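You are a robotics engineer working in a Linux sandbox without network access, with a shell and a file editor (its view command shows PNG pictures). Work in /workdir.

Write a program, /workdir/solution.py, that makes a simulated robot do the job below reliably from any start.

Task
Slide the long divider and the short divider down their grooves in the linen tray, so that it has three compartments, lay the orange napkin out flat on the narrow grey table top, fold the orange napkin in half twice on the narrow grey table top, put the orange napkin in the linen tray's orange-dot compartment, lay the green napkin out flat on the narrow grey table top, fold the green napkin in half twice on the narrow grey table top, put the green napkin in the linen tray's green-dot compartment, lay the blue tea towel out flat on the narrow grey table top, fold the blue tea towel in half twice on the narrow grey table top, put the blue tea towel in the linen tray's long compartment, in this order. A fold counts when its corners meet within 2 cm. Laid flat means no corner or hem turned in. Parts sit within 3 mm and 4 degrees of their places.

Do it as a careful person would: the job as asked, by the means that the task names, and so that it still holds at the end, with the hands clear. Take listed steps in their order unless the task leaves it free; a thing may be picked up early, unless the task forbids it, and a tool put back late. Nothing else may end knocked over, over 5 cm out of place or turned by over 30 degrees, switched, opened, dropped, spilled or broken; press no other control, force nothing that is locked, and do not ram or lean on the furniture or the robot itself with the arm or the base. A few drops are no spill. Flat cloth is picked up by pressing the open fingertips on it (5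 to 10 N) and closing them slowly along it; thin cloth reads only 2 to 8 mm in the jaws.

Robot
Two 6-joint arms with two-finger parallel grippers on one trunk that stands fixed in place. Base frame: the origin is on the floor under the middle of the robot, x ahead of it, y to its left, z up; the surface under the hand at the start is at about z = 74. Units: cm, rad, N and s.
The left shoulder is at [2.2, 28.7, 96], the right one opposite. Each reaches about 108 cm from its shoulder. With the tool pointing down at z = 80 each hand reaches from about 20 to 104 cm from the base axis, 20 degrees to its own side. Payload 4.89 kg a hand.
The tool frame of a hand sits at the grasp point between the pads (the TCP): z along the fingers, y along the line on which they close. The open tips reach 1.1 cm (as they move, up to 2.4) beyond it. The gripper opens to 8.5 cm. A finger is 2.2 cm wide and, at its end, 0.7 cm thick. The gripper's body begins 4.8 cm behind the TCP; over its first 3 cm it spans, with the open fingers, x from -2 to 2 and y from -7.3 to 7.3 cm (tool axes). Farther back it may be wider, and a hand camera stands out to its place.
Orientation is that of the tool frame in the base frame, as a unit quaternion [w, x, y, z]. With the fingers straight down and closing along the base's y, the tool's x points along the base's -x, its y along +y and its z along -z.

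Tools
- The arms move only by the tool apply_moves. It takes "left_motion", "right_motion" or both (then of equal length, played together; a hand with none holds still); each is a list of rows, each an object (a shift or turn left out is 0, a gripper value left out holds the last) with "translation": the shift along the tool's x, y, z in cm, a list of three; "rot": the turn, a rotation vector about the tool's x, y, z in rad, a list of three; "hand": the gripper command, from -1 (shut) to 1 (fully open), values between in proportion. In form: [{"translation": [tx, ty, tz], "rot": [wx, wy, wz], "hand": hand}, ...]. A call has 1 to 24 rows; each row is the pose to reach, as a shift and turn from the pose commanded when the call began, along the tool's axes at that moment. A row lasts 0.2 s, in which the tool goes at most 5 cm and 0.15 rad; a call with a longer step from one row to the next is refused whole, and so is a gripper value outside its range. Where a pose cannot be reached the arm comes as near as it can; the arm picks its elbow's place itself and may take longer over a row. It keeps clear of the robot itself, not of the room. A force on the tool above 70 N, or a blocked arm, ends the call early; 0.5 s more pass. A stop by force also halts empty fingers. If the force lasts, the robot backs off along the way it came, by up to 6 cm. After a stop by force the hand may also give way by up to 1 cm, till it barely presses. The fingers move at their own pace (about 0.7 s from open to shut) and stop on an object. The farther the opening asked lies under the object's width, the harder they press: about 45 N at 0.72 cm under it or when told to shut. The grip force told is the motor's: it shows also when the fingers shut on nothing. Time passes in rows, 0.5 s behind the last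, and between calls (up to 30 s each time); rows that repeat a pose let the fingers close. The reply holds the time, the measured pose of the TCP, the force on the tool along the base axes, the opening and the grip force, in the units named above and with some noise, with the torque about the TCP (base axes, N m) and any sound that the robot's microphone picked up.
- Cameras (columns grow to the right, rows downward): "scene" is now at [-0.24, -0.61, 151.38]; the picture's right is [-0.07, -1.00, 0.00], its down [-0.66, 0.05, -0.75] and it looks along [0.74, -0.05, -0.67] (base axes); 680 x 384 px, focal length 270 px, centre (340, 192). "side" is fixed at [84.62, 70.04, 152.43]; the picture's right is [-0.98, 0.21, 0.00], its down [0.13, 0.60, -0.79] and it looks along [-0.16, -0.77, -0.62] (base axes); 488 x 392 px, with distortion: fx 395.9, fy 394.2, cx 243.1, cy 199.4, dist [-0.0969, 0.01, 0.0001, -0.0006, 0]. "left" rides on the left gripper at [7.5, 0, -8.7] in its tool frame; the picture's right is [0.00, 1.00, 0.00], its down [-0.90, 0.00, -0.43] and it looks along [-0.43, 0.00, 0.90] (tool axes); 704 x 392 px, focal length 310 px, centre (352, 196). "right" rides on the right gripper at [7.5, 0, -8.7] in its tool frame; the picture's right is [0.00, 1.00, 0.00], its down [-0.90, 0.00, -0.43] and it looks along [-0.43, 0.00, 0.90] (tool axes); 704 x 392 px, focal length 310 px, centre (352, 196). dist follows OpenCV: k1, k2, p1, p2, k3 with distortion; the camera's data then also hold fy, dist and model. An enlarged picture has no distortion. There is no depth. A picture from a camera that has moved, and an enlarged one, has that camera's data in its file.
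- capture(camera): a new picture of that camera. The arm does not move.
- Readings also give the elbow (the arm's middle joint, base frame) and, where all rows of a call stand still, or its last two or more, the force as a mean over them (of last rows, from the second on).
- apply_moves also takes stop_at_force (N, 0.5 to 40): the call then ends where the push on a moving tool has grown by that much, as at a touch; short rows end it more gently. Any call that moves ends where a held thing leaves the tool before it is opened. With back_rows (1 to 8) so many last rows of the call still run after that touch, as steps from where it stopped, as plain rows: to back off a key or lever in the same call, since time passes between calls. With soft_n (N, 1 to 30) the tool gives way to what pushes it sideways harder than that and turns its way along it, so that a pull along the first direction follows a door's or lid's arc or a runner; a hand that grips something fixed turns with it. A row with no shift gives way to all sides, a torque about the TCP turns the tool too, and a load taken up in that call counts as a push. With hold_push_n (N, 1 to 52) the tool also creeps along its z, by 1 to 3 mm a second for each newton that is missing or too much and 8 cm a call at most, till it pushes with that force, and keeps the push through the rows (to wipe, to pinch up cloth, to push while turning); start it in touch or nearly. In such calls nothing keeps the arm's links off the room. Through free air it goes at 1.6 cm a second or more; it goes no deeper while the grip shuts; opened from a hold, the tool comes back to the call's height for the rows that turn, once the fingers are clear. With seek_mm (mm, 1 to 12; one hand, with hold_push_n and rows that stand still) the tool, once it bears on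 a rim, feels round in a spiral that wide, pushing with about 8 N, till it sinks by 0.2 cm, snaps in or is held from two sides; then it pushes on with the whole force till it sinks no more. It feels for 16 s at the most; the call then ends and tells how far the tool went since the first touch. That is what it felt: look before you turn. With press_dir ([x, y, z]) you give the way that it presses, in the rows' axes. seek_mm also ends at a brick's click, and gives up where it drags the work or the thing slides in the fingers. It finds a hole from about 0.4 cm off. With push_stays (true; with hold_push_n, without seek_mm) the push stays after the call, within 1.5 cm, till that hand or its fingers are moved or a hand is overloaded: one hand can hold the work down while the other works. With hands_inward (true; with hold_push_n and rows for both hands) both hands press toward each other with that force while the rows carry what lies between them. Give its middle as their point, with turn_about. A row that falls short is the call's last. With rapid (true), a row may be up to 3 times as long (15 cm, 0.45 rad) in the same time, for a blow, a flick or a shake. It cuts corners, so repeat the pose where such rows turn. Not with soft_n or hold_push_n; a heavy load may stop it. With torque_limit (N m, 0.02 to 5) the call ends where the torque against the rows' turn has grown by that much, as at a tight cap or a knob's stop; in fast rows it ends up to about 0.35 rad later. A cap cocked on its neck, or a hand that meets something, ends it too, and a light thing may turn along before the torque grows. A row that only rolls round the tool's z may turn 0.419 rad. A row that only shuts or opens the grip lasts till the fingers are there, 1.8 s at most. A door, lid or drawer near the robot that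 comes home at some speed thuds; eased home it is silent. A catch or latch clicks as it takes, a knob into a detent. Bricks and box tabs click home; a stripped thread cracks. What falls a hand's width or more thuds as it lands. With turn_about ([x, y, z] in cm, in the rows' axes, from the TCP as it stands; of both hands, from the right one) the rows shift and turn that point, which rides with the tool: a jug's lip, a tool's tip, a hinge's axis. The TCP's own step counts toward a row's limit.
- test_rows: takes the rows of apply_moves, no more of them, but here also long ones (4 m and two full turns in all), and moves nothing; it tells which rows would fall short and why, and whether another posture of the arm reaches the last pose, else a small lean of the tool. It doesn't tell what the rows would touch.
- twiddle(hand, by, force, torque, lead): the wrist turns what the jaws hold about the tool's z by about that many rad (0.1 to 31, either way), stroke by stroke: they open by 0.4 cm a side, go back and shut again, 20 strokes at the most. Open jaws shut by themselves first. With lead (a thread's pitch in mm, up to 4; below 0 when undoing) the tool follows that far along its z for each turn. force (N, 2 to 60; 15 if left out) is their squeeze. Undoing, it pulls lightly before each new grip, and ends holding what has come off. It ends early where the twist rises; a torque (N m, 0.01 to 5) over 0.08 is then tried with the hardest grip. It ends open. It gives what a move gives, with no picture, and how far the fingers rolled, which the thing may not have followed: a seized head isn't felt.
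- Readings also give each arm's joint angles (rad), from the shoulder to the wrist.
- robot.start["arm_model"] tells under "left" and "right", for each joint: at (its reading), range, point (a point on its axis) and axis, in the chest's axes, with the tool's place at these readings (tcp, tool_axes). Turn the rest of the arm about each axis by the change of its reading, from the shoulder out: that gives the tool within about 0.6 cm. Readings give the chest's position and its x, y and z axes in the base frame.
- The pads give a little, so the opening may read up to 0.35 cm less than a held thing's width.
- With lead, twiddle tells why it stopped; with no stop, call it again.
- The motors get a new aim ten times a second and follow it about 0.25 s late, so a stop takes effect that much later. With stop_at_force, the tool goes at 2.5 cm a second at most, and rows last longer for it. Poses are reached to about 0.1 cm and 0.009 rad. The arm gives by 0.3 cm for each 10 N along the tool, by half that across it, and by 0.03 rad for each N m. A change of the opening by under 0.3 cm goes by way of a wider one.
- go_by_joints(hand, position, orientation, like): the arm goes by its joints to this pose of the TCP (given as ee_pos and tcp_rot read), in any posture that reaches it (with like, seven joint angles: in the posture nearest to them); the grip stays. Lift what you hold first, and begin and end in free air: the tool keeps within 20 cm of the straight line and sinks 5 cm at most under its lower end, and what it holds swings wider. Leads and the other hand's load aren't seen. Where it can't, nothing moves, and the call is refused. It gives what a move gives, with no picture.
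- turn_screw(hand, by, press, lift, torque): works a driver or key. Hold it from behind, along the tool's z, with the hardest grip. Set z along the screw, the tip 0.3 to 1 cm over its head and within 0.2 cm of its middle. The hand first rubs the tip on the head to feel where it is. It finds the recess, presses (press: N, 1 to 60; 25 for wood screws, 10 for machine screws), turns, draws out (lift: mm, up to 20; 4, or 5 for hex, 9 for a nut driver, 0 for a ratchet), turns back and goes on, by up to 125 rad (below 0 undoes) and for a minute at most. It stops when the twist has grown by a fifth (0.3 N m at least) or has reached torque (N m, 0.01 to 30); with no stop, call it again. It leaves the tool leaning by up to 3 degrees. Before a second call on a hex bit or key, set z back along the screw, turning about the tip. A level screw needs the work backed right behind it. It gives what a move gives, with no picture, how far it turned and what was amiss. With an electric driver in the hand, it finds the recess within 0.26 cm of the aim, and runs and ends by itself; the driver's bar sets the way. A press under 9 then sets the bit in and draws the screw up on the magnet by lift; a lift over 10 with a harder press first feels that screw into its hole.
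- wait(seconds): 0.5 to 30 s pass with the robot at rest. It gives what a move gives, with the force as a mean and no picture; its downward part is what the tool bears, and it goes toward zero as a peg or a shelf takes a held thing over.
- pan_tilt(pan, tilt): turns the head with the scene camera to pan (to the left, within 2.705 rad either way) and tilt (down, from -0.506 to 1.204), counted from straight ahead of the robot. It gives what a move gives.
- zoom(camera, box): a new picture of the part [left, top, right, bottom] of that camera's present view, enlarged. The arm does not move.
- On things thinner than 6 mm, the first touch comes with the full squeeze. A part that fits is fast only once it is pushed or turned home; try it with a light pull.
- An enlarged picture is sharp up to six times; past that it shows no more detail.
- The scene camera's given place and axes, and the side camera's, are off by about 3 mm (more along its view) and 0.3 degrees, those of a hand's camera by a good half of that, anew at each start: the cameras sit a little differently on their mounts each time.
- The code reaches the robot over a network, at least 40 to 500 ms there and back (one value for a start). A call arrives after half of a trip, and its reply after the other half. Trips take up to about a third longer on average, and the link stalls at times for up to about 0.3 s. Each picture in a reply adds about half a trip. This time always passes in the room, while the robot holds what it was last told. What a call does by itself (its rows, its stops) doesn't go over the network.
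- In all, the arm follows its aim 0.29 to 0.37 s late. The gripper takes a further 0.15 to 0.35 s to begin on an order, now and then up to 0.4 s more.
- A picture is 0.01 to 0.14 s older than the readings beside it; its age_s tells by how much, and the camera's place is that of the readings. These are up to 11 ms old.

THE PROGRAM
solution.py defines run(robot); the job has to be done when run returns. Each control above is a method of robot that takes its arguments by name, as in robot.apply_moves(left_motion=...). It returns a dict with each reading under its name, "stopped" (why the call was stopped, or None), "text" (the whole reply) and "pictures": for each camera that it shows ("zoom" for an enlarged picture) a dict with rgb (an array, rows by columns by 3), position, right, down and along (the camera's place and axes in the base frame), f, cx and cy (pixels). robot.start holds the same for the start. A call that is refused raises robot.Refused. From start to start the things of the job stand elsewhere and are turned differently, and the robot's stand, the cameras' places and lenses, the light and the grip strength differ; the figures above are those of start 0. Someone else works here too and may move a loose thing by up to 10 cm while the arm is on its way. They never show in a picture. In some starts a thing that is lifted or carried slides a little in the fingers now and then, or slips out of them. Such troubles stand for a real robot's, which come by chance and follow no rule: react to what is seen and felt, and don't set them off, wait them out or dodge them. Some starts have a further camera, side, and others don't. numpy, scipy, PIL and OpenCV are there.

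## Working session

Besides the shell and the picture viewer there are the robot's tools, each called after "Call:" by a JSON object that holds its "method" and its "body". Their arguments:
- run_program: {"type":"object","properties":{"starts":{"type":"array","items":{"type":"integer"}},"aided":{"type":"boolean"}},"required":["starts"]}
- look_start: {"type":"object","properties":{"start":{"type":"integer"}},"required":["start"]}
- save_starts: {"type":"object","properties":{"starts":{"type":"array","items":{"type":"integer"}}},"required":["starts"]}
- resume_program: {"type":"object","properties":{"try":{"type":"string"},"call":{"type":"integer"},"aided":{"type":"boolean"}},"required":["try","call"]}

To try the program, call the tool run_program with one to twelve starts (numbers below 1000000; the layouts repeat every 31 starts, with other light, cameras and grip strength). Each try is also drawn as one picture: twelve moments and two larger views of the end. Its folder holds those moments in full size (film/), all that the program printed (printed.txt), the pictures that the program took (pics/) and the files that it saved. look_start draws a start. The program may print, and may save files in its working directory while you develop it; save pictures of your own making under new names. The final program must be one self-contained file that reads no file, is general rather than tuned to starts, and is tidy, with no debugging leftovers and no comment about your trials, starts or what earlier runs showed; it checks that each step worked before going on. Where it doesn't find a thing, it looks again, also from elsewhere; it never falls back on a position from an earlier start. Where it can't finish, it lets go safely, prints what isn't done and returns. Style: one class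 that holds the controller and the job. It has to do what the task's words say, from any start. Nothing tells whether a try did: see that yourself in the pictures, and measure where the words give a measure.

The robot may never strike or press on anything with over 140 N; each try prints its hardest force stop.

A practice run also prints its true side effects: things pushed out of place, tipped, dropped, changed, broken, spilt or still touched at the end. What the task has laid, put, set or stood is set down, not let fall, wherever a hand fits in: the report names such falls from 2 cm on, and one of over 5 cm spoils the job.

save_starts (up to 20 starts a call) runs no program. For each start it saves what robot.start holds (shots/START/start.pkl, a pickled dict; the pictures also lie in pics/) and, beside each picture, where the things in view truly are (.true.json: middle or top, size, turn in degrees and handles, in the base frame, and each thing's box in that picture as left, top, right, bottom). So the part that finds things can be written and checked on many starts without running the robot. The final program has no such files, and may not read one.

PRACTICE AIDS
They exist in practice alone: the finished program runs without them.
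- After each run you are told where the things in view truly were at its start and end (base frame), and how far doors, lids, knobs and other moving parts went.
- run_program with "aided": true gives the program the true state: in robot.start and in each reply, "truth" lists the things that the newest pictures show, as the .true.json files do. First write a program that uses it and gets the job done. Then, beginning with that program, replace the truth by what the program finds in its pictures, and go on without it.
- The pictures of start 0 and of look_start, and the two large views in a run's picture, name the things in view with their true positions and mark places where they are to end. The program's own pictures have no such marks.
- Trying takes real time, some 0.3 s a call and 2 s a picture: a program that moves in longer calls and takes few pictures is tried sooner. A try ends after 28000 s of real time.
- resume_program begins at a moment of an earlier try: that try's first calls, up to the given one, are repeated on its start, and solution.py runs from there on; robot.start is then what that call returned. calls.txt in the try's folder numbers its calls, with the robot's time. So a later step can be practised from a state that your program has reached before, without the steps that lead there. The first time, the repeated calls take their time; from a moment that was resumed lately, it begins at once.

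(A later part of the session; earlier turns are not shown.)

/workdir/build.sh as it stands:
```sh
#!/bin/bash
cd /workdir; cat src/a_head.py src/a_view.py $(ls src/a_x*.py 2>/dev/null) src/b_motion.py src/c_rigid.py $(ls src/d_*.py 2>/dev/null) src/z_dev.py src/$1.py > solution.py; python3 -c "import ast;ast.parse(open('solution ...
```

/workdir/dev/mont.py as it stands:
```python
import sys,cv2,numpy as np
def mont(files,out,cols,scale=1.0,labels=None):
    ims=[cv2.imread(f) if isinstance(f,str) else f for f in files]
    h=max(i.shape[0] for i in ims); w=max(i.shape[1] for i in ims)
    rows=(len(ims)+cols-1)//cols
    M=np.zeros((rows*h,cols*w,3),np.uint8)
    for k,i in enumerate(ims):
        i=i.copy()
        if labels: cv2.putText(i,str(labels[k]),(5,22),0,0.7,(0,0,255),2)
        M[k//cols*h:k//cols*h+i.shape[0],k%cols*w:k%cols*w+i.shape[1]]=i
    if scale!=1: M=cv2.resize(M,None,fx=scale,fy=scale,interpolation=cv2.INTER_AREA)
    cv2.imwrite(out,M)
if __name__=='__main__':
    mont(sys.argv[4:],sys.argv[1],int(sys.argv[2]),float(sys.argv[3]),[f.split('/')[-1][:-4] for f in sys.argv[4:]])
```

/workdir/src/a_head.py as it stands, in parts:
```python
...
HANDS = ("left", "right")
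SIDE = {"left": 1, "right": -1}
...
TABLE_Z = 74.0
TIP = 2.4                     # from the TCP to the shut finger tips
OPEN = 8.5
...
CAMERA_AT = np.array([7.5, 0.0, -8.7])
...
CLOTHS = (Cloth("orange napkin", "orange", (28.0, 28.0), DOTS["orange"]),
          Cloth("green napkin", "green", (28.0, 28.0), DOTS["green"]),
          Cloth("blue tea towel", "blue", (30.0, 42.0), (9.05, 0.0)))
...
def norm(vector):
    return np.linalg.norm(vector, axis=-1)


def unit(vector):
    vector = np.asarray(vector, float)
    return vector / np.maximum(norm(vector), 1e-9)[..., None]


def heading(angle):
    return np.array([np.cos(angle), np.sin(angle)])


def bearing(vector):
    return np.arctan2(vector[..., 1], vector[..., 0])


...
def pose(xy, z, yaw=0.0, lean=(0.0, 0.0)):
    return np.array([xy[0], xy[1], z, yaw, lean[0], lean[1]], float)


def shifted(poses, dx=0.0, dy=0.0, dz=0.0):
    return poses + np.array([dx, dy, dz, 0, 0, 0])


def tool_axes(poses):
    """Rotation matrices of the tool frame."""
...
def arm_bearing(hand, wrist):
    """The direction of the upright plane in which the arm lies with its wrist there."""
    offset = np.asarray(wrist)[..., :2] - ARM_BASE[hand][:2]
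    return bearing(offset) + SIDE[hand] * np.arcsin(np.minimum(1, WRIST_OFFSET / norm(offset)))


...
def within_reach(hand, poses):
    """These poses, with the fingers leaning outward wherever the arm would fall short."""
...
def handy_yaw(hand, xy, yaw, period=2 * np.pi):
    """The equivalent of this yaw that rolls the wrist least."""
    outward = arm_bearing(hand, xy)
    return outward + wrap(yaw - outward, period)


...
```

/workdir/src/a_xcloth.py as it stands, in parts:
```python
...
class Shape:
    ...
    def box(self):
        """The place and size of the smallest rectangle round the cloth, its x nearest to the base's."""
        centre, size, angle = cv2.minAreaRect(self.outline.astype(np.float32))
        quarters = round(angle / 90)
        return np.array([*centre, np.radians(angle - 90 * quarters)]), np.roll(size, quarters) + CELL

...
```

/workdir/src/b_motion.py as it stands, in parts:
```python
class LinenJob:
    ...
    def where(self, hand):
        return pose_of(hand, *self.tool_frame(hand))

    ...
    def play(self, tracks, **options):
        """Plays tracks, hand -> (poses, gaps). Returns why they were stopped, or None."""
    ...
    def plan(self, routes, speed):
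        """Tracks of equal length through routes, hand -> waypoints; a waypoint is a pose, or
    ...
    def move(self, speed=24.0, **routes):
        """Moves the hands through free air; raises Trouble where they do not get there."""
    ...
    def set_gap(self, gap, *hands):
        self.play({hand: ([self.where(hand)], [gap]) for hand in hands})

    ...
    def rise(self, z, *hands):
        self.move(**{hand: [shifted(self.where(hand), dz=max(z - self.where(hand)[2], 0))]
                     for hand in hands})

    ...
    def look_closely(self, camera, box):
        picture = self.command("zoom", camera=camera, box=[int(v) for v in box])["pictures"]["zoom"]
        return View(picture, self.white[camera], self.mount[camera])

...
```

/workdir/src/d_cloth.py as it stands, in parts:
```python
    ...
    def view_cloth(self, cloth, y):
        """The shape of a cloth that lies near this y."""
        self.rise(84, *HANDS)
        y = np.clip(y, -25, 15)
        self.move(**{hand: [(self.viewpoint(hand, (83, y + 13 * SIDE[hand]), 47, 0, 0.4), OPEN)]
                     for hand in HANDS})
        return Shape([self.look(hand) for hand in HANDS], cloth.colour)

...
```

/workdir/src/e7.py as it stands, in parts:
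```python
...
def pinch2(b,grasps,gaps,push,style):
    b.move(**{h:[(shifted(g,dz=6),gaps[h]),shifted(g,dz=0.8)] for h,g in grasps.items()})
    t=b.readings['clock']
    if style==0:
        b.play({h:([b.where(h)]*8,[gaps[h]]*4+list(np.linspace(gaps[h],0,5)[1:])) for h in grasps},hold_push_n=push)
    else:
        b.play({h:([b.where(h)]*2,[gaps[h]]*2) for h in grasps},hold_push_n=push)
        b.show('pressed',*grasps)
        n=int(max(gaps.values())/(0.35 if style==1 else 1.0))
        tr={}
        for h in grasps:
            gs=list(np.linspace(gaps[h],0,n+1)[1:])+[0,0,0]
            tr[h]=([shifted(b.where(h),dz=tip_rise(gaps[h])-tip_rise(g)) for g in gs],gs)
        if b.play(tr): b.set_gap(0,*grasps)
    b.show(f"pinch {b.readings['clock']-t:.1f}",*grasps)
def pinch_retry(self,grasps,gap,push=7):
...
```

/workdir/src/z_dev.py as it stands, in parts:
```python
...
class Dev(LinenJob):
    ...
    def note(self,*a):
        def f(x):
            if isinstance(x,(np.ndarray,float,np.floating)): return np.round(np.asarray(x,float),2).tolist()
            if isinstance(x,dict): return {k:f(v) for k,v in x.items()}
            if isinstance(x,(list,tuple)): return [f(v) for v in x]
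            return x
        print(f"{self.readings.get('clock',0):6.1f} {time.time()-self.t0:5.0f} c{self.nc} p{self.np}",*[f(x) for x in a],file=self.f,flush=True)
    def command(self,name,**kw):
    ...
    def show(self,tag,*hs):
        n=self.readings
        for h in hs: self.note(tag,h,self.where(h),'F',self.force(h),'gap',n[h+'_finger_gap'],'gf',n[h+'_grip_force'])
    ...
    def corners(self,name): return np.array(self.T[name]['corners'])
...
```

```bash
cd /workdir; sed -n 30,36p runs/013_start293/calls.txt; cat > src/e9.py <<'EOF'
def tip_rise(gap): return 5.68-np.sqrt(32.66-(gap/2-0.6)**2)
def watch(b,hand,target,yaw,dist=24,lean=0.62):
    el=np.pi/2-lean-0.445
    cam=np.array([*(target[:2]-heading(yaw)*dist*np.cos(el)),target[2]+dist*np.sin(el)])
    p=pose((0,0),0,yaw,heading(yaw)*lean); A=tool_axes(p)
    p[:3]=cam-A@(CAMERA_AT-[0,0,TIP])
    b.move(**{hand:[(p,OPEN)]})
def snap(b,tag,cam='right',k=3.0):
    b.tag=tag; b.look_closely(cam,[352-352/k,196-196/k-8,352+352/k,196+196/k-8])
def edge_pinch(b,h,edge,inward,depth,gap,push,keep):
    spot=edge+inward*(depth-gap/2)
    g=within_reach(h,pose(spot,TABLE_Z,handy_yaw(h,spot,bearing(inward)-np.pi/2,np.pi)))
    b.move(**{h:[(shifted(g,dz=4),gap),shifted(g,dz=0.5-tip_rise(gap))]})
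    n=4; gs=np.linspace(gap,0,n+1)[1:]
    w=b.where(h)
    t=b.readings['clock']
    s=b.play({h:([w]*4+[shifted(w,*(inward*keep*(gap-x)/2)) for x in gs],[gap]*4+list(gs))},hold_push_n=push)
    if s or b.gap(h)>1: b.set_gap(0,h)
    b.show(f"pinch {b.readings['clock']-t:.1f}",h)
def run(robot):
    b=Dev(robot); name='green napkin'
    b.white={k:np.ones(3,np.float32) for k in ('left','right','scene')}; b.mount={k:np.zeros(6) for k in b.white}
    try:
        b.command('capture',camera='left')
        K=b.corners(name)[:,:2]; b.note(K)
        ex=unit(K[2]-K[3]); ey=unit(K[0]-K[3])
        for i,(along,depth,gap,keep) in enumerate([(1.2,1.5,4,1),(8,0.8,4,1),(14,2.2,5,1),(20,1.5,4,0)]):
            e=K[3]+ey*along
            b.move(left=[pose(e,84,0)])
            watch(b,'right',np.array([*e,75.5]),np.pi/2-0.25)
            edge_pinch(b,'left',e,ex,depth,gap,7,keep); snap(b,f'v{i}pinch')
            w=b.where('left')
            b.move(left=[shifted(w,dx=-1,dz=3)],speed=10); b.show('lift','left'); snap(b,f'v{i}lift')
            b.move(left=[shifted(w,dz=0.8)],speed=10); snap(b,f'v{i}down')
            b.set_gap(3,'left'); snap(b,f'v{i}open')
            b.move(left=[shifted(w,dz=6)]); snap(b,f'v{i}after'); b.note(b.corners(name))
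    except Exception:
        b.note(traceback.format_exc())
EOF
./build.sh e9
```

```text
30 68.9 s apply_moves
31 70.2 s apply_moves
32 72.5 s apply_moves
33 72.7 s capture
34 73.0 s capture
35 76.1 s apply_moves
36 83.0 s apply_moves
```

Call:
{"method": "resume_program", "body": {"try": "013_start293", "call": 34, "aided": true}}

```text
start 293: the program ran to its end; ended at 75 s after 1 calls; force stops 0; side effects: none; picture: runs/014_start293/film.png
truly, at the start (base frame, cm): linen tray middle [83.1, -60.2, 76.5], turned -174.0 degrees; long divider middle [66.5, -19.1, 76.9], turned -7.0 degrees; short divider middle [70.2, -19.6, 76.9], turned -7.0 degrees; orange napkin middle [82.4, -20.7, 75.9]; narrow grey table top top [83.3, -27.0, 74.0], turned -90.0 degrees; linen tray's orange-dot compartment top [93.4, -68.1, 74.6], turned -174.0 degrees; green napkin middle [74.5, 22.8, 75.8]; linen tray's green-dot compartment top [91.7, -50.3, 74.6], turned -174.0 degrees; blue tea towel middle [88.2, 5.3, 76.0]; linen tray's long compartment top [74.1, -61.1, 74.6], turned -174.0 degrees; divider stand middle [68.5, -19.4, 74.8], turned -7.0 degrees
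truly, at the end (base frame, cm): linen tray middle [83.1, -60.2, 76.5], turned -174.0 degrees; long divider middle [66.5, -19.1, 76.9], turned -7.0 degrees; short divider middle [70.2, -19.6, 76.9], turned -7.0 degrees; orange napkin middle [82.8, -22.0, 75.7]; narrow grey table top top [83.3, -27.0, 74.0], turned -90.0 degrees; linen tray's orange-dot compartment top [93.4, -68.1, 74.6], turned -174.0 degrees; green napkin middle [72.5, 16.3, 74.2]; linen tray's green-dot compartment top [91.7, -50.3, 74.6], turned -174.0 degrees; blue tea towel middle [81.4, -58.5, 76.9]; linen tray's long compartment top [74.1, -61.1, 74.6], turned -174.0 degrees; divider stand middle [68.5, -19.4, 74.8], turned -7.0 degrees
```

```bash
cd /workdir; cat runs/014_start293/log.txt runs/014_start293/printed.txt; ls runs/014_start293
```

```text
  74.7     1 c1 p1 [[83.3, 31.6], [63.4, 28.7], [61.0, 1.1], [86.8, 5.5]]
  74.7     1 c1 p1 Traceback (most recent call last):
  File "solution.py", line 982, in run
    b.move(left=[pose(e,84,0)])
    ~~~~~~^^^^^^^^^^^^^^^^^^^^^
  File "solution.py", line 559, in move
    raise Trouble("the arms would meet")
<run_path>.Trouble: the arms would meet

calls.txt
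film
film.png
log.txt
p001_left_<module>.json
p001_left_<module>.png
pics
printed.txt
solution.py
```

```bash
cd /workdir; python3 - <<'EOF'
s=open('src/e9.py').read()
s=s.replace("""            b.move(left=[pose(e,84,0)])
            watch(b,'right',np.array([*e,75.5]),np.pi/2-0.25)
""","""            watch(b,'right',np.array([*e,75.5]),np.pi/2-0.25,28)
""").replace("K=b.corners(name)[:,:2]; b.note(K)","K=b.corners(name)[:,:2]; b.note(K); b.move(right=[pose((75,-20),95,1.0)])").replace("k=3.0","k=3.5")
open('src/e9.py','w').write(s)
EOF
./build.sh e9
```

```text
(no output)
```

Call:
{"method": "resume_program", "body": {"try": "013_start293", "call": 34, "aided": true}}

```text
start 293: the program ran to its end; ended at 87 s after 7 calls; force stops 0; side effects: none; picture: runs/015_start293/film.png
truly, at the start (base frame, cm): linen tray middle [83.1, -60.2, 76.5], turned -174.0 degrees; long divider middle [66.5, -19.1, 76.9], turned -7.0 degrees; short divider middle [70.2, -19.6, 76.9], turned -7.0 degrees; orange napkin middle [82.4, -20.7, 75.9]; narrow grey table top top [83.3, -27.0, 74.0], turned -90.0 degrees; linen tray's orange-dot compartment top [93.4, -68.1, 74.6], turned -174.0 degrees; green napkin middle [74.5, 22.8, 75.8]; linen tray's green-dot compartment top [91.7, -50.3, 74.6], turned -174.0 degrees; blue tea towel middle [88.2, 5.3, 76.0]; linen tray's long compartment top [74.1, -61.1, 74.6], turned -174.0 degrees; divider stand middle [68.5, -19.4, 74.8], turned -7.0 degrees
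truly, at the end (base frame, cm): linen tray middle [83.1, -60.2, 76.5], turned -174.0 degrees; long divider middle [66.5, -19.1, 76.9], turned -7.0 degrees; short divider middle [70.2, -19.6, 76.9], turned -7.0 degrees; orange napkin middle [82.8, -22.0, 75.7]; narrow grey table top top [83.3, -27.0, 74.0], turned -90.0 degrees; linen tray's orange-dot compartment top [93.4, -68.1, 74.6], turned -174.0 degrees; green napkin middle [72.5, 16.3, 74.2]; linen tray's green-dot compartment top [91.7, -50.3, 74.6], turned -174.0 degrees; blue tea towel middle [81.4, -58.5, 76.9]; divider stand middle [68.5, -19.4, 74.8], turned -7.0 degrees
```

```bash
cd /workdir; cat runs/015_start293/log.txt; python3 dev/mont.py /tmp/m.png 5 0.55 runs/015_start293/p0*Z*.png
```

```text
  74.7     1 c1 p1 [[83.3, 31.6], [63.4, 28.7], [61.0, 1.1], [86.8, 5.5]]
  85.8    16 c5 p1 pinch 3.2 left [85.28, 6.38, 74.14, -1.4, 0.01, -0.0] F [0.6, 1.3, 7.4] gap 0.16 gf 0.1
  87.4    21 c7 p2    STOP stopped in row 2 (left hand): the held thing left the tool; the commanded pose is now the measured one
  87.4    21 c7 p2 Traceback (most recent call last):
  File "solution.py", line 985, in run
    b.move(left=[shifted(w,dx=-1,dz=3)],speed=10); b.show('lift','left'); snap(b,f'v{i}lift')
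    ~~~~~~^^^^^^^^^^^^^^^^^^^^^^^^^^^^^^^^^^^^^^^
  File "solution.py", line 562, in move
    raise Trouble(stopped)
<run_path>.Trouble: stopped in row 2 (left hand): the held thing left the tool; the commanded pose is now the measured one
```

View /tmp/m.png

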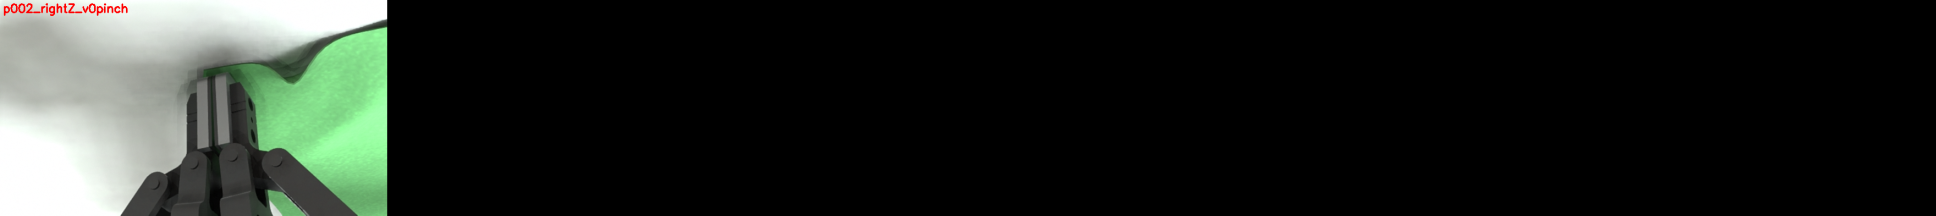

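```bash
cd /workdir; python3 - <<'EOF'
s=open('src/e9.py').read()
s=s.replace("[(1.2,1.5,4,1),(8,0.8,4,1),(14,2.2,5,1),(20,1.5,4,0)]","[(1.2,2.0,4,0),(7,1.2,3,0),(13,2.8,5,0),(19,2.0,2.6,0)]")
s=s.replace("b.move(left=[shifted(w,dx=-1,dz=3)],speed=10)","b.set_gap(0,'left'); b.show('shut','left'); b.play(b.plan({'left':[shifted(w,dx=-1,dz=3)]},10))")
s=s.replace("e=K[3]+ey*along","K=b.corners(name)[:,:2]; e=K[3]+ey*along")
open('src/e9.py','w').write(s)
s=open('dev/mont.py').read()
s=s.replace("ims=[cv2.imread(f) if isinstance(f,str) else f for f in files]","ims=[cv2.imread(f) if isinstance(f,str) else f for f in files]\n    import os\n    if os.environ.get('FLIP'): ims=[i[::-1,::-1] for i in ims]\n    if os.environ.get('CROP'):\n        a,b,c,d=map(int,os.environ['CROP'].split(',')); ims=[i[b:d,a:c] for i in ims]")
open('dev/mont.py','w').write(s)
EOF
./build.sh e9
```

```text
(no output)
```

Call:
{"method": "resume_program", "body": {"try": "013_start293", "call": 34, "aided": true}}

```text
start 293: the program ran to its end; ended at 152 s after 54 calls; force stops 0; side effects: none; picture: runs/016_start293/film.png
truly, at the start (base frame, cm): linen tray middle [83.1, -60.2, 76.5], turned -174.0 degrees; long divider middle [66.5, -19.1, 76.9], turned -7.0 degrees; short divider middle [70.2, -19.6, 76.9], turned -7.0 degrees; orange napkin middle [82.4, -20.7, 75.9]; narrow grey table top top [83.3, -27.0, 74.0], turned -90.0 degrees; linen tray's orange-dot compartment top [93.4, -68.1, 74.6], turned -174.0 degrees; green napkin middle [74.5, 22.8, 75.8]; linen tray's green-dot compartment top [91.7, -50.3, 74.6], turned -174.0 degrees; blue tea towel middle [88.2, 5.3, 76.0]; linen tray's long compartment top [74.1, -61.1, 74.6], turned -174.0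 degrees; divider stand middle [68.5, -19.4, 74.8], turned -7.0 degrees
truly, at the end (base frame, cm): linen tray middle [83.1, -60.2, 76.5], turned -174.0 degrees; long divider middle [66.5, -19.1, 76.9], turned -7.0 degrees; short divider middle [70.2, -19.6, 76.9], turned -7.0 degrees; orange napkin middle [82.8, -22.0, 75.7]; narrow grey table top top [83.3, -27.0, 74.0], turned -90.0 degrees; linen tray's orange-dot compartment top [93.4, -68.1, 74.6], turned -174.0 degrees; green napkin middle [76.0, 16.8, 74.2]; linen tray's green-dot compartment top [91.7, -50.3, 74.6], turned -174.0 degrees; blue tea towel middle [81.4, -58.5, 76.9]; linen tray's long compartment top [74.1, -61.1, 74.6], turned -174.0 degrees; divider stand middle [68.5, -19.4, 74.8], turned -7.0 degrees
```

```bash
cd /workdir; cat runs/016_start293/log.txt; FLIP=1 CROP=130,60,600,392 python3 dev/mont.py /tmp/m.png 5 0.8 runs/016_start293/p0*Z*.png
```

```text
  74.7     1 c1 p1 [[83.3, 31.6], [63.4, 28.7], [61.0, 1.1], [86.8, 5.5]]
  90.6    28 c5 p1 pinch 8.1 left [86.61, 6.59, 74.15, -1.4, 0.01, -0.01] F [-1.5, 0.34, 6.87] gap 0.16 gf 1.6
  92.0    34 c7 p2 shut left [86.61, 6.59, 74.15, -1.4, 0.01, -0.01] F [-1.78, 0.62, 7.15] gap 0.16 gf 1.6
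  94.0    38 c8 p2 lift left [85.58, 6.55, 76.79, -1.4, 0.0, -0.0] F [-0.4, -0.8, 0.2] gap 0.02 gf 30.0
  99.0    50 c15 p6 [[83.5, 32.0, 74.1], [63.7, 28.4, 75.0], [61.9, 0.8, 74.1], [88.4, 5.8, 74.2]]
 110.0    77 c18 p6 pinch 7.7 left [87.86, 12.81, 74.12, -1.4, 0.0, -0.0] F [-1.34, 0.31, 6.86] gap 0.02 gf 9.3
 111.4    83 c20 p7 shut left [87.86, 12.82, 74.12, -1.4, 0.0, -0.0] F [-1.33, 0.63, 7.14] gap 0.02 gf 9.7
 112.7    86 c21 p7 lift left [86.81, 12.77, 76.8, -1.4, 0.0, -0.0] F [-0.3, 0.1, 0.5] gap 0.02 gf 9.8
 118.0    97 c28 p11 [[84.2, 32.3, 74.1], [64.2, 28.3, 74.7], [63.1, 0.7, 74.1], [89.4, 6.2, 74.2]]
 124.8   112 c31 p11 pinch 3.6 left [87.33, 19.03, 74.12, -1.4, 0.0, -0.0] F [-1.27, -0.21, 7.41] gap 0.01 gf 29.9
 126.3   118 c33 p12 shut left [87.33, 19.03, 74.12, -1.4, 0.0, -0.0] F [-0.83, -0.06, 6.96] gap 0.01 gf 29.8
 127.6   121 c34 p12 lift left [86.28, 19.19, 76.72, -1.4, 0.0, -0.0] F [0.6, 0.1, 0.5] gap 0.01 gf 30.5
 132.6   130 c41 p16 [[85.8, 32.4, 74.1], [61.9, 22.8, 74.8], [64.7, 0.9, 74.1], [90.9, 6.5, 74.2]]
 143.6   158 c44 p16 pinch 7.9 left [87.71, 25.18, 74.11, -1.4, 0.01, -0.0] F [-0.7, 0.13, 6.4] gap 0.0 gf 1.7
 145.0   165 c46 p17 shut left [87.71, 25.18, 74.11, -1.4, 0.01, -0.0] F [-0.85, 0.15, 7.29] gap 0.0 gf 1.4
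 146.3   169 c47 p17 lift left [86.71, 25.33, 76.68, -1.4, 0.01, -0.01] F [-0.8, -0.4, -0.2] gap 0.0 gf 0.0
 151.6   180 c54 p21 [[86.7, 32.6, 74.1], [61.9, 23.7, 74.9], [64.9, 1.3, 74.1], [91.2, 6.3, 74.1]]
```

View /tmp/m.png

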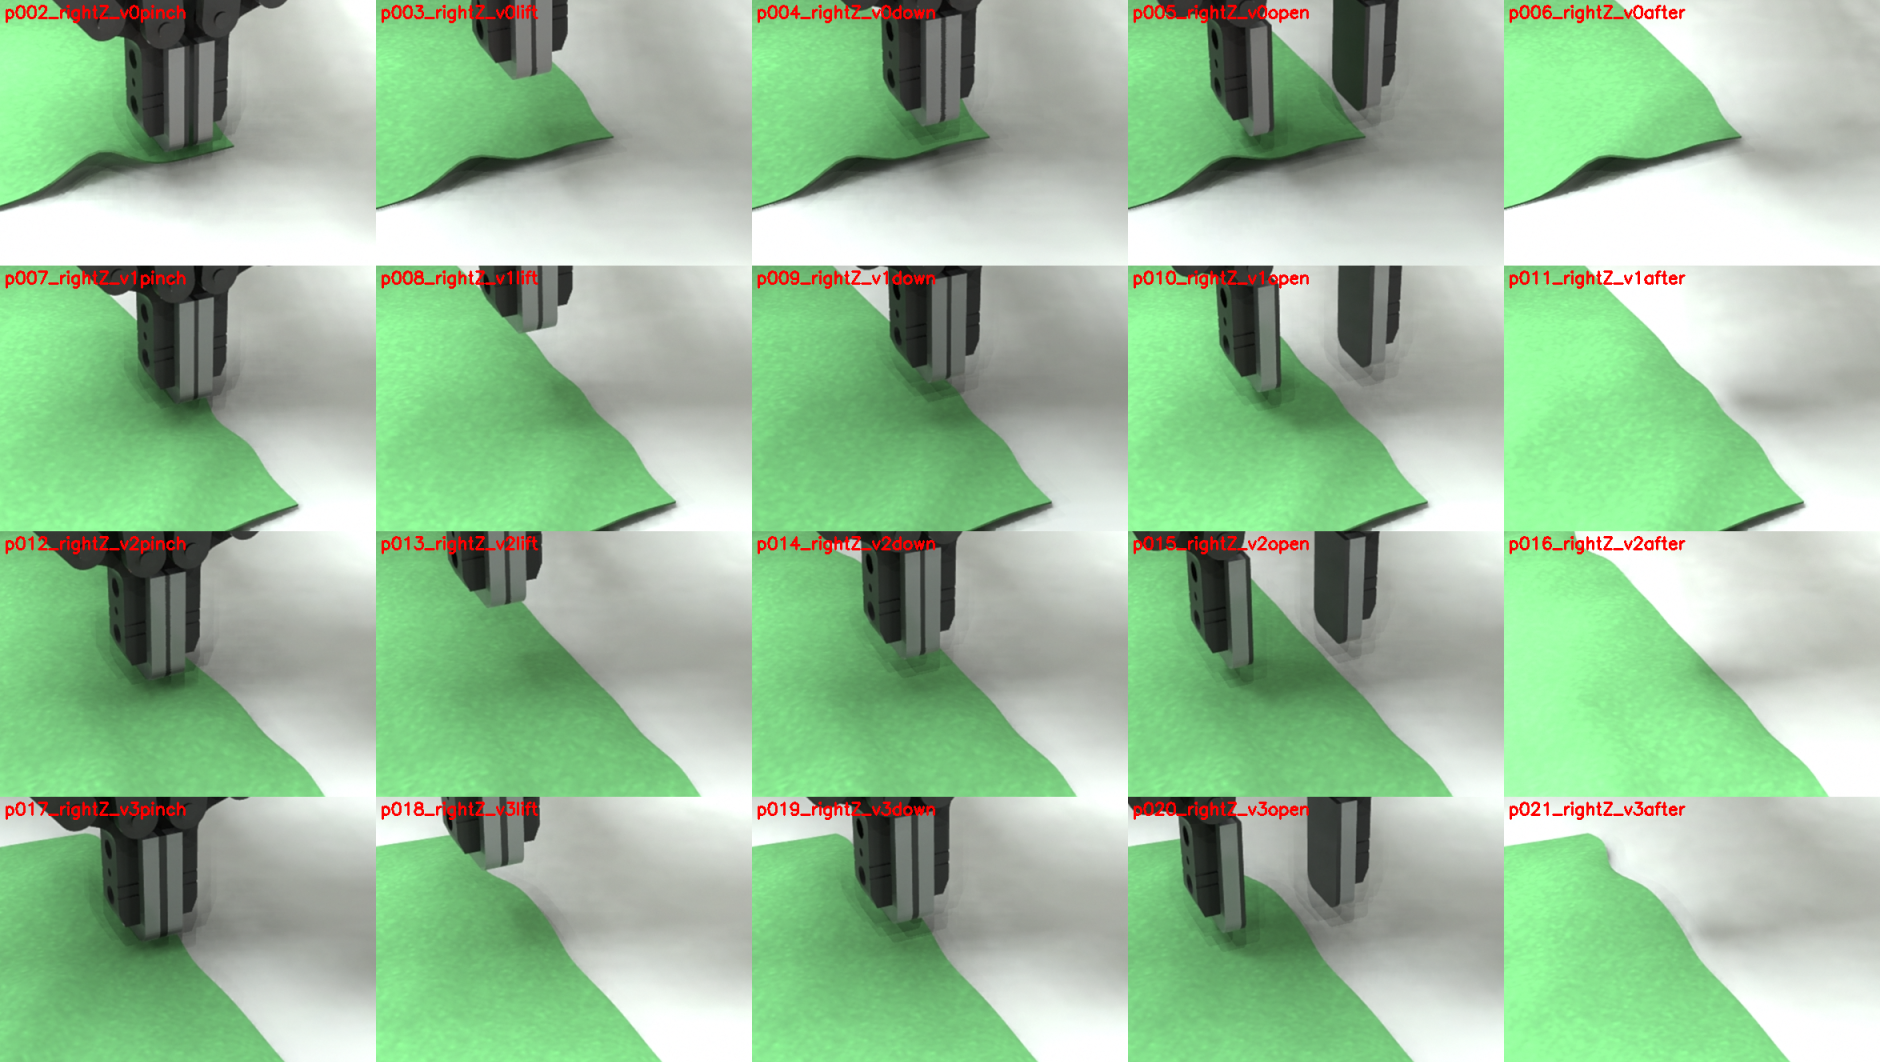

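```bash
cd /workdir; cat > src/e9.py <<'EOF'
def tip_rise(gap): return 5.68-np.sqrt(32.66-(gap/2-0.6)**2)
def watch(b,hand,target,yaw,dist=24,lean=0.62):
    el=np.pi/2-lean-0.445
    cam=np.array([*(target[:2]-heading(yaw)*dist*np.cos(el)),target[2]+dist*np.sin(el)])
    p=pose((0,0),0,yaw,heading(yaw)*lean); A=tool_axes(p)
    p[:3]=cam-A@(CAMERA_AT-[0,0,TIP])
    b.move(**{hand:[(p,OPEN)]})
def snap(b,tag,cam='right',k=3.5):
    b.tag=tag; b.look_closely(cam,[352-352/k,196-196/k-8,352+352/k,196+196/k-8])
def edge_pinch(b,h,edge,inward,depth,gap,push,lean):
    spot=edge+inward*(depth-gap/2)
    g=within_reach(h,pose(spot,TABLE_Z,handy_yaw(h,spot,bearing(inward)-np.pi/2,np.pi),inward*lean))
    b.move(**{h:[(shifted(g,dz=4),gap),shifted(g,dz=0.5-tip_rise(gap))]})
    w=shifted(g,dz=0.5-tip_rise(gap))
    t=b.readings['clock']
    s=b.play({h:([w]*5,[gap]*4+[0])},hold_push_n=push)
    if s or b.gap(h)>1: b.set_gap(0,h)
    b.show(f"pinch {b.readings['clock']-t:.1f}",h)
def run(robot):
    b=Dev(robot); name='green napkin'
    b.white={k:np.ones(3,np.float32) for k in ('left','right','scene')}; b.mount={k:np.zeros(6) for k in b.white}
    try:
        b.command('capture',camera='left')
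        K=b.corners(name)[:,:2]; b.note(K); b.move(right=[pose((75,-20),95,1.0)])
        for i,(along,depth,gap,lean) in enumerate([(1.2,3.0,4,0.035),(7,2.2,3.2,0.05),(13,3.8,4.5,0.03),(19,5.5,5,0),(1.2,4.5,4,0)]):
            K=b.corners(name)[:,:2]; ey=unit(K[0]-K[3]); ex=heading(bearing(ey)+np.pi/2); e=K[3]+ey*along
            watch(b,'right',np.array([*(e+ex),75.5]),np.pi/2-0.05,28)
            edge_pinch(b,'left',e,ex,depth,gap,7,lean); snap(b,f'v{i}pinch')
            w=b.where('left')
            b.play(b.plan({'left':[shifted(w,dx=-1,dz=3)]},10)); b.show('lift','left'); snap(b,f'v{i}lift')
            b.play(b.plan({'left':[shifted(w,dx=0.5,dz=0.8)]},10)); snap(b,f'v{i}down')
            b.set_gap(5,'left'); snap(b,f'v{i}open')
            b.move(left=[shifted(w,dz=6)]); snap(b,f'v{i}after'); b.note(b.corners(name))
    except Exception:
        b.note(traceback.format_exc())
EOF
./build.sh e9
```

```text
(no output)
```

Call:
{"method": "resume_program", "body": {"try": "013_start293", "call": 34, "aided": true}}

```text
start 293: the program ran to its end; ended at 154 s after 63 calls; force stops 0; side effects: none; picture: runs/017_start293/film.png
truly, at the start (base frame, cm): linen tray middle [83.1, -60.2, 76.5], turned -174.0 degrees; long divider middle [66.5, -19.1, 76.9], turned -7.0 degrees; short divider middle [70.2, -19.6, 76.9], turned -7.0 degrees; orange napkin middle [82.4, -20.7, 75.9]; narrow grey table top top [83.3, -27.0, 74.0], turned -90.0 degrees; linen tray's orange-dot compartment top [93.4, -68.1, 74.6], turned -174.0 degrees; green napkin middle [74.5, 22.8, 75.8]; linen tray's green-dot compartment top [91.7, -50.3, 74.6], turned -174.0 degrees; blue tea towel middle [88.2, 5.3, 76.0]; linen tray's long compartment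 top [74.1, -61.1, 74.6], turned -174.0 degrees; divider stand middle [68.5, -19.4, 74.8], turned -7.0 degrees
truly, at the end (base frame, cm): linen tray middle [83.1, -60.2, 76.5], turned -174.0 degrees; long divider middle [66.5, -19.1, 76.9], turned -7.0 degrees; short divider middle [70.2, -19.6, 76.9], turned -7.0 degrees; orange napkin middle [82.8, -22.0, 75.7]; narrow grey table top top [83.3, -27.0, 74.0], turned -90.0 degrees; linen tray's orange-dot compartment top [93.4, -68.1, 74.6], turned -174.0 degrees; green napkin middle [79.4, 15.9, 74.2]; linen tray's green-dot compartment top [91.7, -50.3, 74.6], turned -174.0 degrees; blue tea towel middle [81.4, -58.5, 76.9]; divider stand middle [68.5, -19.4, 74.8], turned -7.0 degrees
```

```bash
cd /workdir; cat runs/017_start293/log.txt; FLIP=1 CROP=130,60,600,392 python3 dev/mont.py /tmp/m.png 5 0.7 runs/017_start293/p0*Z*.png
```

```text
  74.7     1 c1 p1 [[83.3, 31.6], [63.4, 28.7], [61.0, 1.1], [86.8, 5.5]]
  85.2    17 c5 p1 pinch 2.5 left [85.63, 6.48, 74.12, -1.44, -0.04, -0.01] F [-0.66, -0.5, 7.3] gap 0.86 gf 37.0
  86.8    23 c7 p2 lift left [84.53, 6.38, 76.57, -1.44, -0.04, -0.01] F [0.4, 0.3, -0.2] gap 0.17 gf 36.2
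  92.1    37 c14 p6 [[84.5, 31.2, 74.1], [64.4, 28.0, 74.7], [63.1, 0.2, 74.1], [88.6, 6.3, 76.0]]
  98.5    48 c18 p6 pinch 3.3 left [86.87, 13.1, 74.1, -1.41, -0.05, -0.02] F [0.41, 0.12, 6.81] gap 1.16 gf 37.0
 100.2    54 c20 p7 lift left [85.79, 13.03, 76.67, -1.41, -0.05, -0.02] F [1.1, -0.6, 1.2] gap 0.15 gf 37.0
 105.7    66 c27 p11 [[85.6, 30.9, 74.1], [65.6, 27.7, 74.9], [63.6, 0.1, 74.1], [89.8, 6.7, 74.1]]
 112.2    76 c30 p11 pinch 2.7 left [86.11, 19.22, 74.1, -1.4, -0.03, -0.01] F [0.0, -0.36, 7.14] gap 0.18 gf 36.6
 113.8    82 c32 p12 lift left [84.95, 19.29, 76.6, -1.4, -0.03, -0.0] F [-0.1, 0.3, 0.1] gap 0.18 gf 37.1
 119.0    95 c39 p16 [[87.8, 30.9, 74.1], [62.5, 23.2, 75.3], [64.9, 0.8, 74.1], [91.2, 6.9, 74.1]]
 128.9   120 c42 p16 pinch 6.7 left [85.62, 25.29, 74.14, -1.43, 0.0, 0.0] F [-0.2, -0.19, 7.32] gap 0.3 gf 4.5
 131.2   127 c44 p17 lift left [84.61, 25.18, 76.77, -1.43, 0.0, 0.0] F [-0.1, -0.1, -0.1] gap 0.22 gf 37.3
 136.4   144 c51 p21 [[89.0, 30.1, 74.1], [64.6, 24.8, 75.4], [65.5, 2.2, 74.1], [91.8, 7.4, 74.1]]
 145.1   159 c54 p21 pinch 3.9 left [89.21, 8.25, 74.12, -1.45, 0.0, 0.0] F [-0.88, -0.04, 6.98] gap 0.21 gf 36.5
 147.6   168 c56 p22 lift left [88.18, 8.11, 76.67, -1.45, 0.0, 0.0] F [0.9, 0.7, 0.6] gap 0.21 gf 36.7
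 153.4   188 c63 p26 [[91.0, 30.7, 74.1], [65.4, 23.6, 74.6], [68.6, 0.4, 74.1], [91.6, 6.4, 74.1]]
```

View /tmp/m.png

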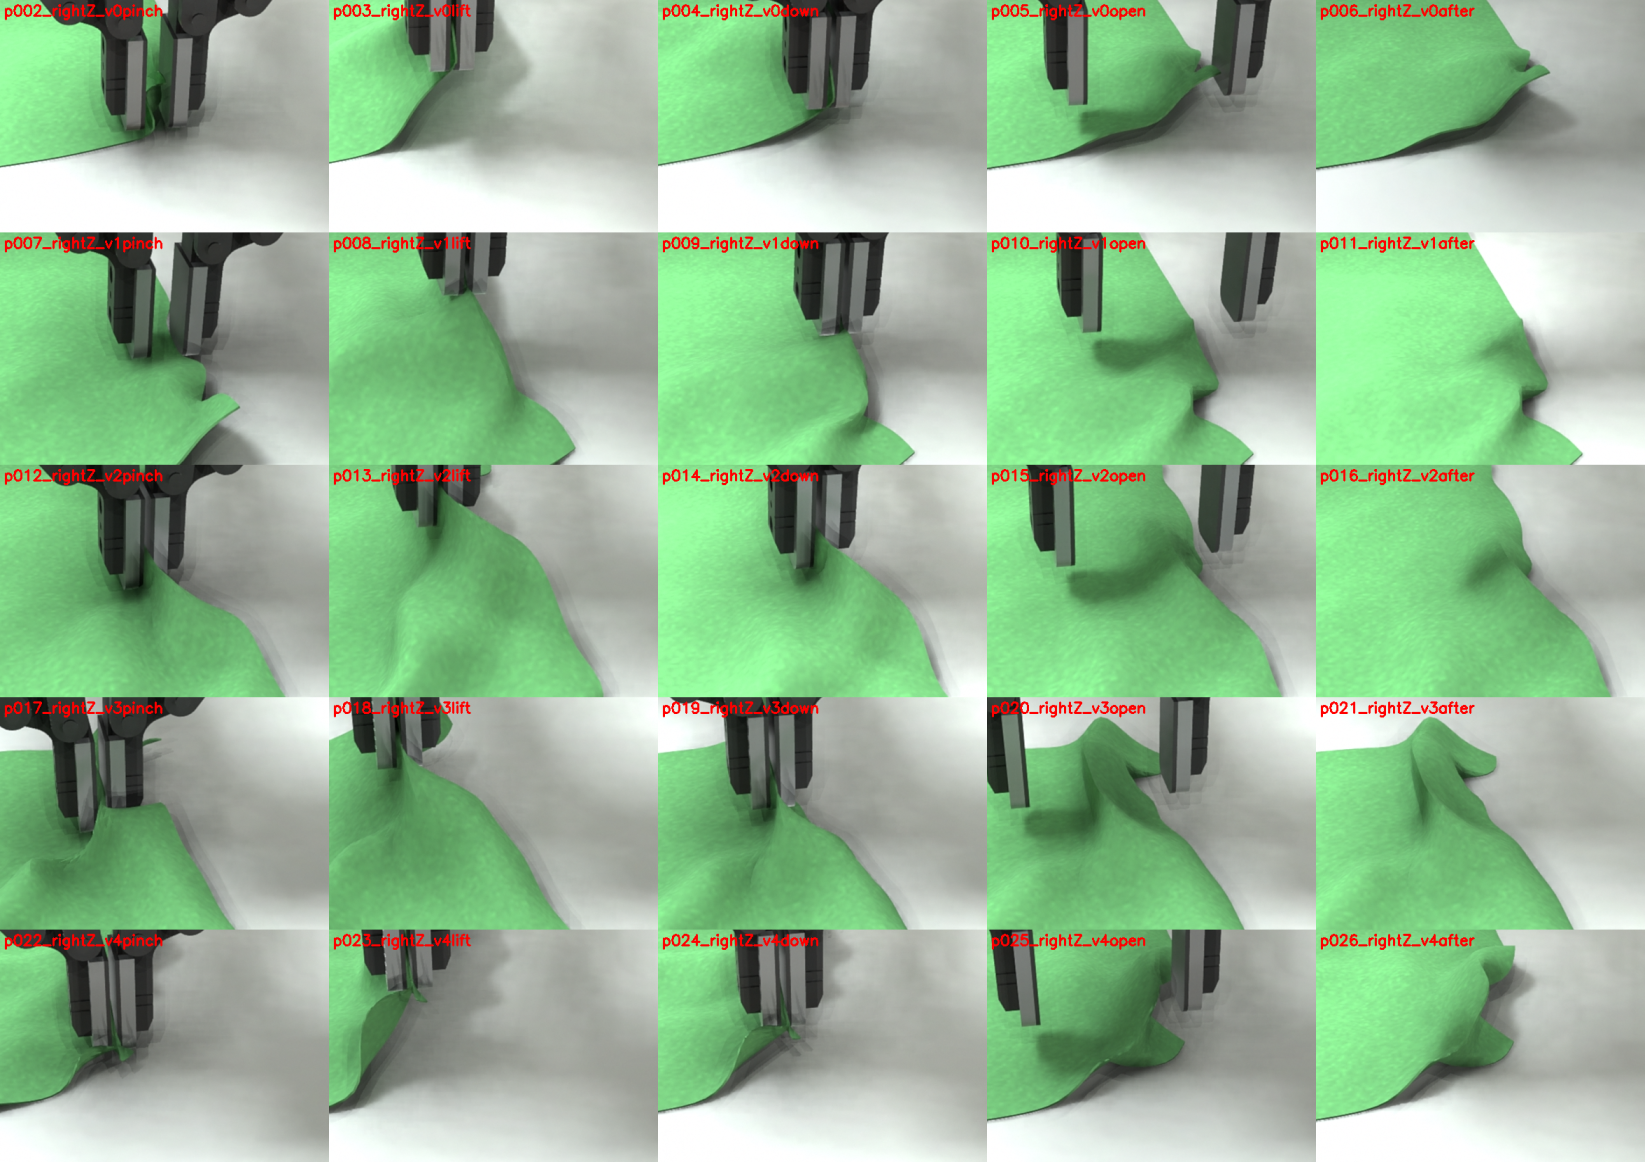

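```bash
cd /workdir; python3 - <<'EOF'
s=open('src/e9.py').read()
head=s[:s.index('def run(')]
open('src/e10.py','w').write(head+'''
def slide(b,moves,push=4):
    """moves: hand -> (from xy, to xy)"""
    P={h:within_reach(h,pose(a,TABLE_Z+0.6,arm_bearing(h,a))) for h,(a,e) in moves.items()}
    b.move(**{h:[(shifted(p,dz=5),0),p] for h,p in P.items()})
    n=int(max(norm(e-a) for a,e in moves.values())/1.5)+1
    b.play({h:([P[h]]*4+[shifted(P[h],*(e-a)*k/n) for k in range(1,n+1)],[None]*(4+n)) for h,(a,e) in moves.items()},hold_push_n=push)
    b.show('slid',*moves)
    b.rise(80,*moves)
def arc(a,e,z1,yaw,lean0,lean1,peak=0.8):
    L=norm(e-a)/2; d=unit(e-a)
    return [pose(a+(e-a)*t,TABLE_Z+h*L*peak+z1*t,yaw,d*(lean0+(lean1-lean0)*min(1,t*1.3))) for t,h in ((0.12,0.36),(0.4,0.95),(0.6,0.95),(0.9,0.3),(1,0))]
def run(robot):
    b=Dev(robot); name='green napkin'; cloth=CLOTHS[1]
    b.white={k:np.ones(3,np.float32) for k in ('left','right','scene')}; b.mount={k:np.zeros(6) for k in b.white}
    def view(tag):
        b.tag=tag; sh=b.view_cloth(cloth,15); b.note(tag,sh.area,*sh.box(),b.corners(name)); return sh
    def scene(tag,p,half=17):
        b.tag=tag; pic=b.command('zoom',camera='scene',box=[200,140,370,236])
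    try:
        b.command('capture',camera='left')
        K=b.corners(name)[:,:2]; b.note(K)
        ex=unit(K[3]-K[2]); ey=heading(bearing(ex)+np.pi/2)
        a=K[2]+ex*7+ey*2; c=K[2]+ex*7+ey*23
        slide(b,{'left':(c,np.array([64.5,c[1]+1])),'right':(a,np.array([65.0,c[1]+1-21.4]))})
        view('over'); K=b.corners(name)[:,:2]
        G={h:pose((60.4,K[i,1]-SIDE[h]*1.4),74.1,-SIDE[h]*np.pi/2,(0.9,0)) for h,i in (('left',1),('right',2))}
        b.move(**{h:[(shifted(g,dx=-6,dz=6),7.5),shifted(g,dx=-4),g] for h,g in G.items()})
        b.tag='around'; b.peek(0,0,'left'); b.peek(0,0,'right')
        b.set_gap(0,*HANDS); b.show('shut',*HANDS); b.tag='shut'; b.peek(0,0,'left'); b.peek(0,0,'right'); b.note(b.corners(name))
        R={}
        for h,i,j in (('left',1,0),('right',2,3)):
            depth=60.4-K[i,0]; e=K[j]-[depth+0.3,SIDE[h]*1.4]
            R[h]=arc(G[h][:2],e,1.0,G[h][3],0.9,0.0)
        b.move(speed=12,**R); b.show('folded',*HANDS); b.tag='folded'; b.peek(0,0,'left'); b.peek(0,0,'right'); b.note(b.corners(name))
        b.set_gap(4,*HANDS); b.tag='open'; b.peek(0,0,'left'); b.peek(0,0,'right')
        sh=view('fold1'); place,size=sh.box(); Q=sh.corners(); ay=heading(place[2]+np.pi/2)
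        b.move(right=[pose((70,-25),100,0.5)])
        e=(Q[0]+Q[1])/2
        watch(b,'right',np.array([*place[:2],75.5]),np.pi/2-0.3,42,0.5)
        edge_pinch(b,'left',e,-ay,2.8,4,7,0.07); snap(b,'pinch2',k=2)
        w=b.where('left'); end=(Q[2]+Q[3])/2+ay*3.0
        R=arc(w[:2],end,1.3,w[3],0,0)
        b.move(speed=12,left=R[:2]); b.show('mid','left'); snap(b,'mid',k=2)
        b.move(speed=12,left=R[2:]); snap(b,'down',k=2)
        b.set_gap(6,'left'); snap(b,'open2',k=2); b.rise(84,'left'); snap(b,'after2',k=2)
        sh=view('fold2')
    except Exception:
        b.note(traceback.format_exc())
''')
EOF
./build.sh e10
```

```text
(no output)
```

Call:
{"method": "resume_program", "body": {"try": "013_start293", "call": 34, "aided": true}}

```text
start 293: the program ran to its end; ended at 129 s after 41 calls; force stops 0; side effects: none; picture: runs/018_start293/film.png
truly, at the start (base frame, cm): linen tray middle [83.1, -60.2, 76.5], turned -174.0 degrees; long divider middle [66.5, -19.1, 76.9], turned -7.0 degrees; short divider middle [70.2, -19.6, 76.9], turned -7.0 degrees; orange napkin middle [82.4, -20.7, 75.9]; narrow grey table top top [83.3, -27.0, 74.0], turned -90.0 degrees; linen tray's orange-dot compartment top [93.4, -68.1, 74.6], turned -174.0 degrees; green napkin middle [74.5, 22.8, 75.8]; linen tray's green-dot compartment top [91.7, -50.3, 74.6], turned -174.0 degrees; blue tea towel middle [88.2, 5.3, 76.0]; linen tray's long compartment top [74.1, -61.1, 74.6], turned -174.0 degrees; divider stand middle [68.5, -19.4, 74.8], turned -7.0 degrees
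truly, at the end (base frame, cm): linen tray middle [83.1, -60.2, 76.5], turned -174.0 degrees; long divider middle [66.5, -19.1, 76.9], turned -7.0 degrees; short divider middle [70.2, -19.6, 76.9], turned -7.0 degrees; orange napkin middle [82.8, -22.0, 75.7]; narrow grey table top top [83.3, -27.0, 74.0], turned -90.0 degrees; linen tray's orange-dot compartment top [93.4, -68.1, 74.6], turned -174.0 degrees; green napkin middle [76.3, 14.5, 74.5]; linen tray's green-dot compartment top [91.7, -50.3, 74.6], turned -174.0 degrees; blue tea towel middle [81.4, -58.5, 76.9]; divider stand middle [68.5, -19.4, 74.8], turned -7.0 degrees
```

```bash
cd /workdir; cat runs/018_start293/log.txt; FLIP=1 python3 dev/mont.py /tmp/m.png 4 0.62 $(ls runs/018_start293/p0*.png | tail -n +2)
```

```text
  74.7     1 c1 p1 [[83.3, 31.6], [63.4, 28.7], [61.0, 1.1], [86.8, 5.5]]
  79.8    13 c3 p1 slid left [64.49, 25.87, 74.19, -0.06, -0.0, -0.01] F [-0.7, -2.1, 5.0] gap 0.0 gf 29.9
  79.8    13 c3 p1 slid right [65.03, 4.51, 74.12, 0.47, 0.0, 0.0] F [1.4, -0.2, 4.0] gap 0.03 gf 28.5
  84.3    24 c8 p3 over 654.62 [71.1, 16.3, 0.04] [26.92, 27.76] [[84.1, 30.0, 74.1], [64.1, 29.5, 74.9], [58.1, 2.6, 73.4], [84.5, 3.5, 74.1]]
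  91.8    35 c12 p5 shut left [60.02, 27.89, 73.9, -1.57, 0.89, -0.0] F [-5.99, 0.11, -1.7] gap 0.0 gf 29.7
  91.8    35 c12 p5 shut right [60.3, 4.25, 74.38, 1.57, 0.9, -0.0] F [-2.27, -0.11, 2.55] gap 0.17 gf 37.0
  91.8    38 c14 p7 [[84.1, 29.8, 74.1], [63.9, 29.3, 75.0], [59.3, 2.8, 75.2], [84.0, 3.1, 74.1]]
  96.9    56 c15 p7 folded left [87.99, 28.65, 75.38, -1.57, 0.01, -0.0] F [0.3, 0.7, -0.4] gap 0.0 gf 30.5
  96.9    56 c15 p7 folded right [82.0, 4.87, 74.73, 1.57, 0.0, 0.0] F [-1.3, -0.1, 5.7] gap 0.17 gf 36.5
  96.9    60 c17 p9 [[83.2, 29.8, 74.1], [66.6, 25.9, 74.6], [73.0, 1.5, 74.1], [86.1, 3.0, 74.6]]
 104.7    79 c24 p13 fold1 402.62 [76.1, 15.15, 0.17] [18.46, 26.8] [[83.2, 29.8, 74.1], [66.6, 25.9, 74.6], [73.0, 1.4, 74.1], [86.2, 3.0, 74.2]]
 115.0    96 c28 p13 pinch 2.7 left [73.99, 27.55, 74.1, 0.17, 0.01, -0.07] F [-0.38, 1.35, 6.71] gap 0.0 gf 25.8
 117.4   103 c30 p14 mid left [75.31, 18.4, 82.91, 0.16, -0.0, -0.01] F [-0.1, 0.1, 0.9] gap 0.0 gf 25.9
 128.1   120 c41 p20 fold2 399.88 [76.41, 14.89, 0.2] [18.47, 26.52] [[83.2, 29.6, 74.1], [66.8, 26.0, 74.6], [73.0, 1.4, 74.1], [86.2, 3.0, 74.2]]
```

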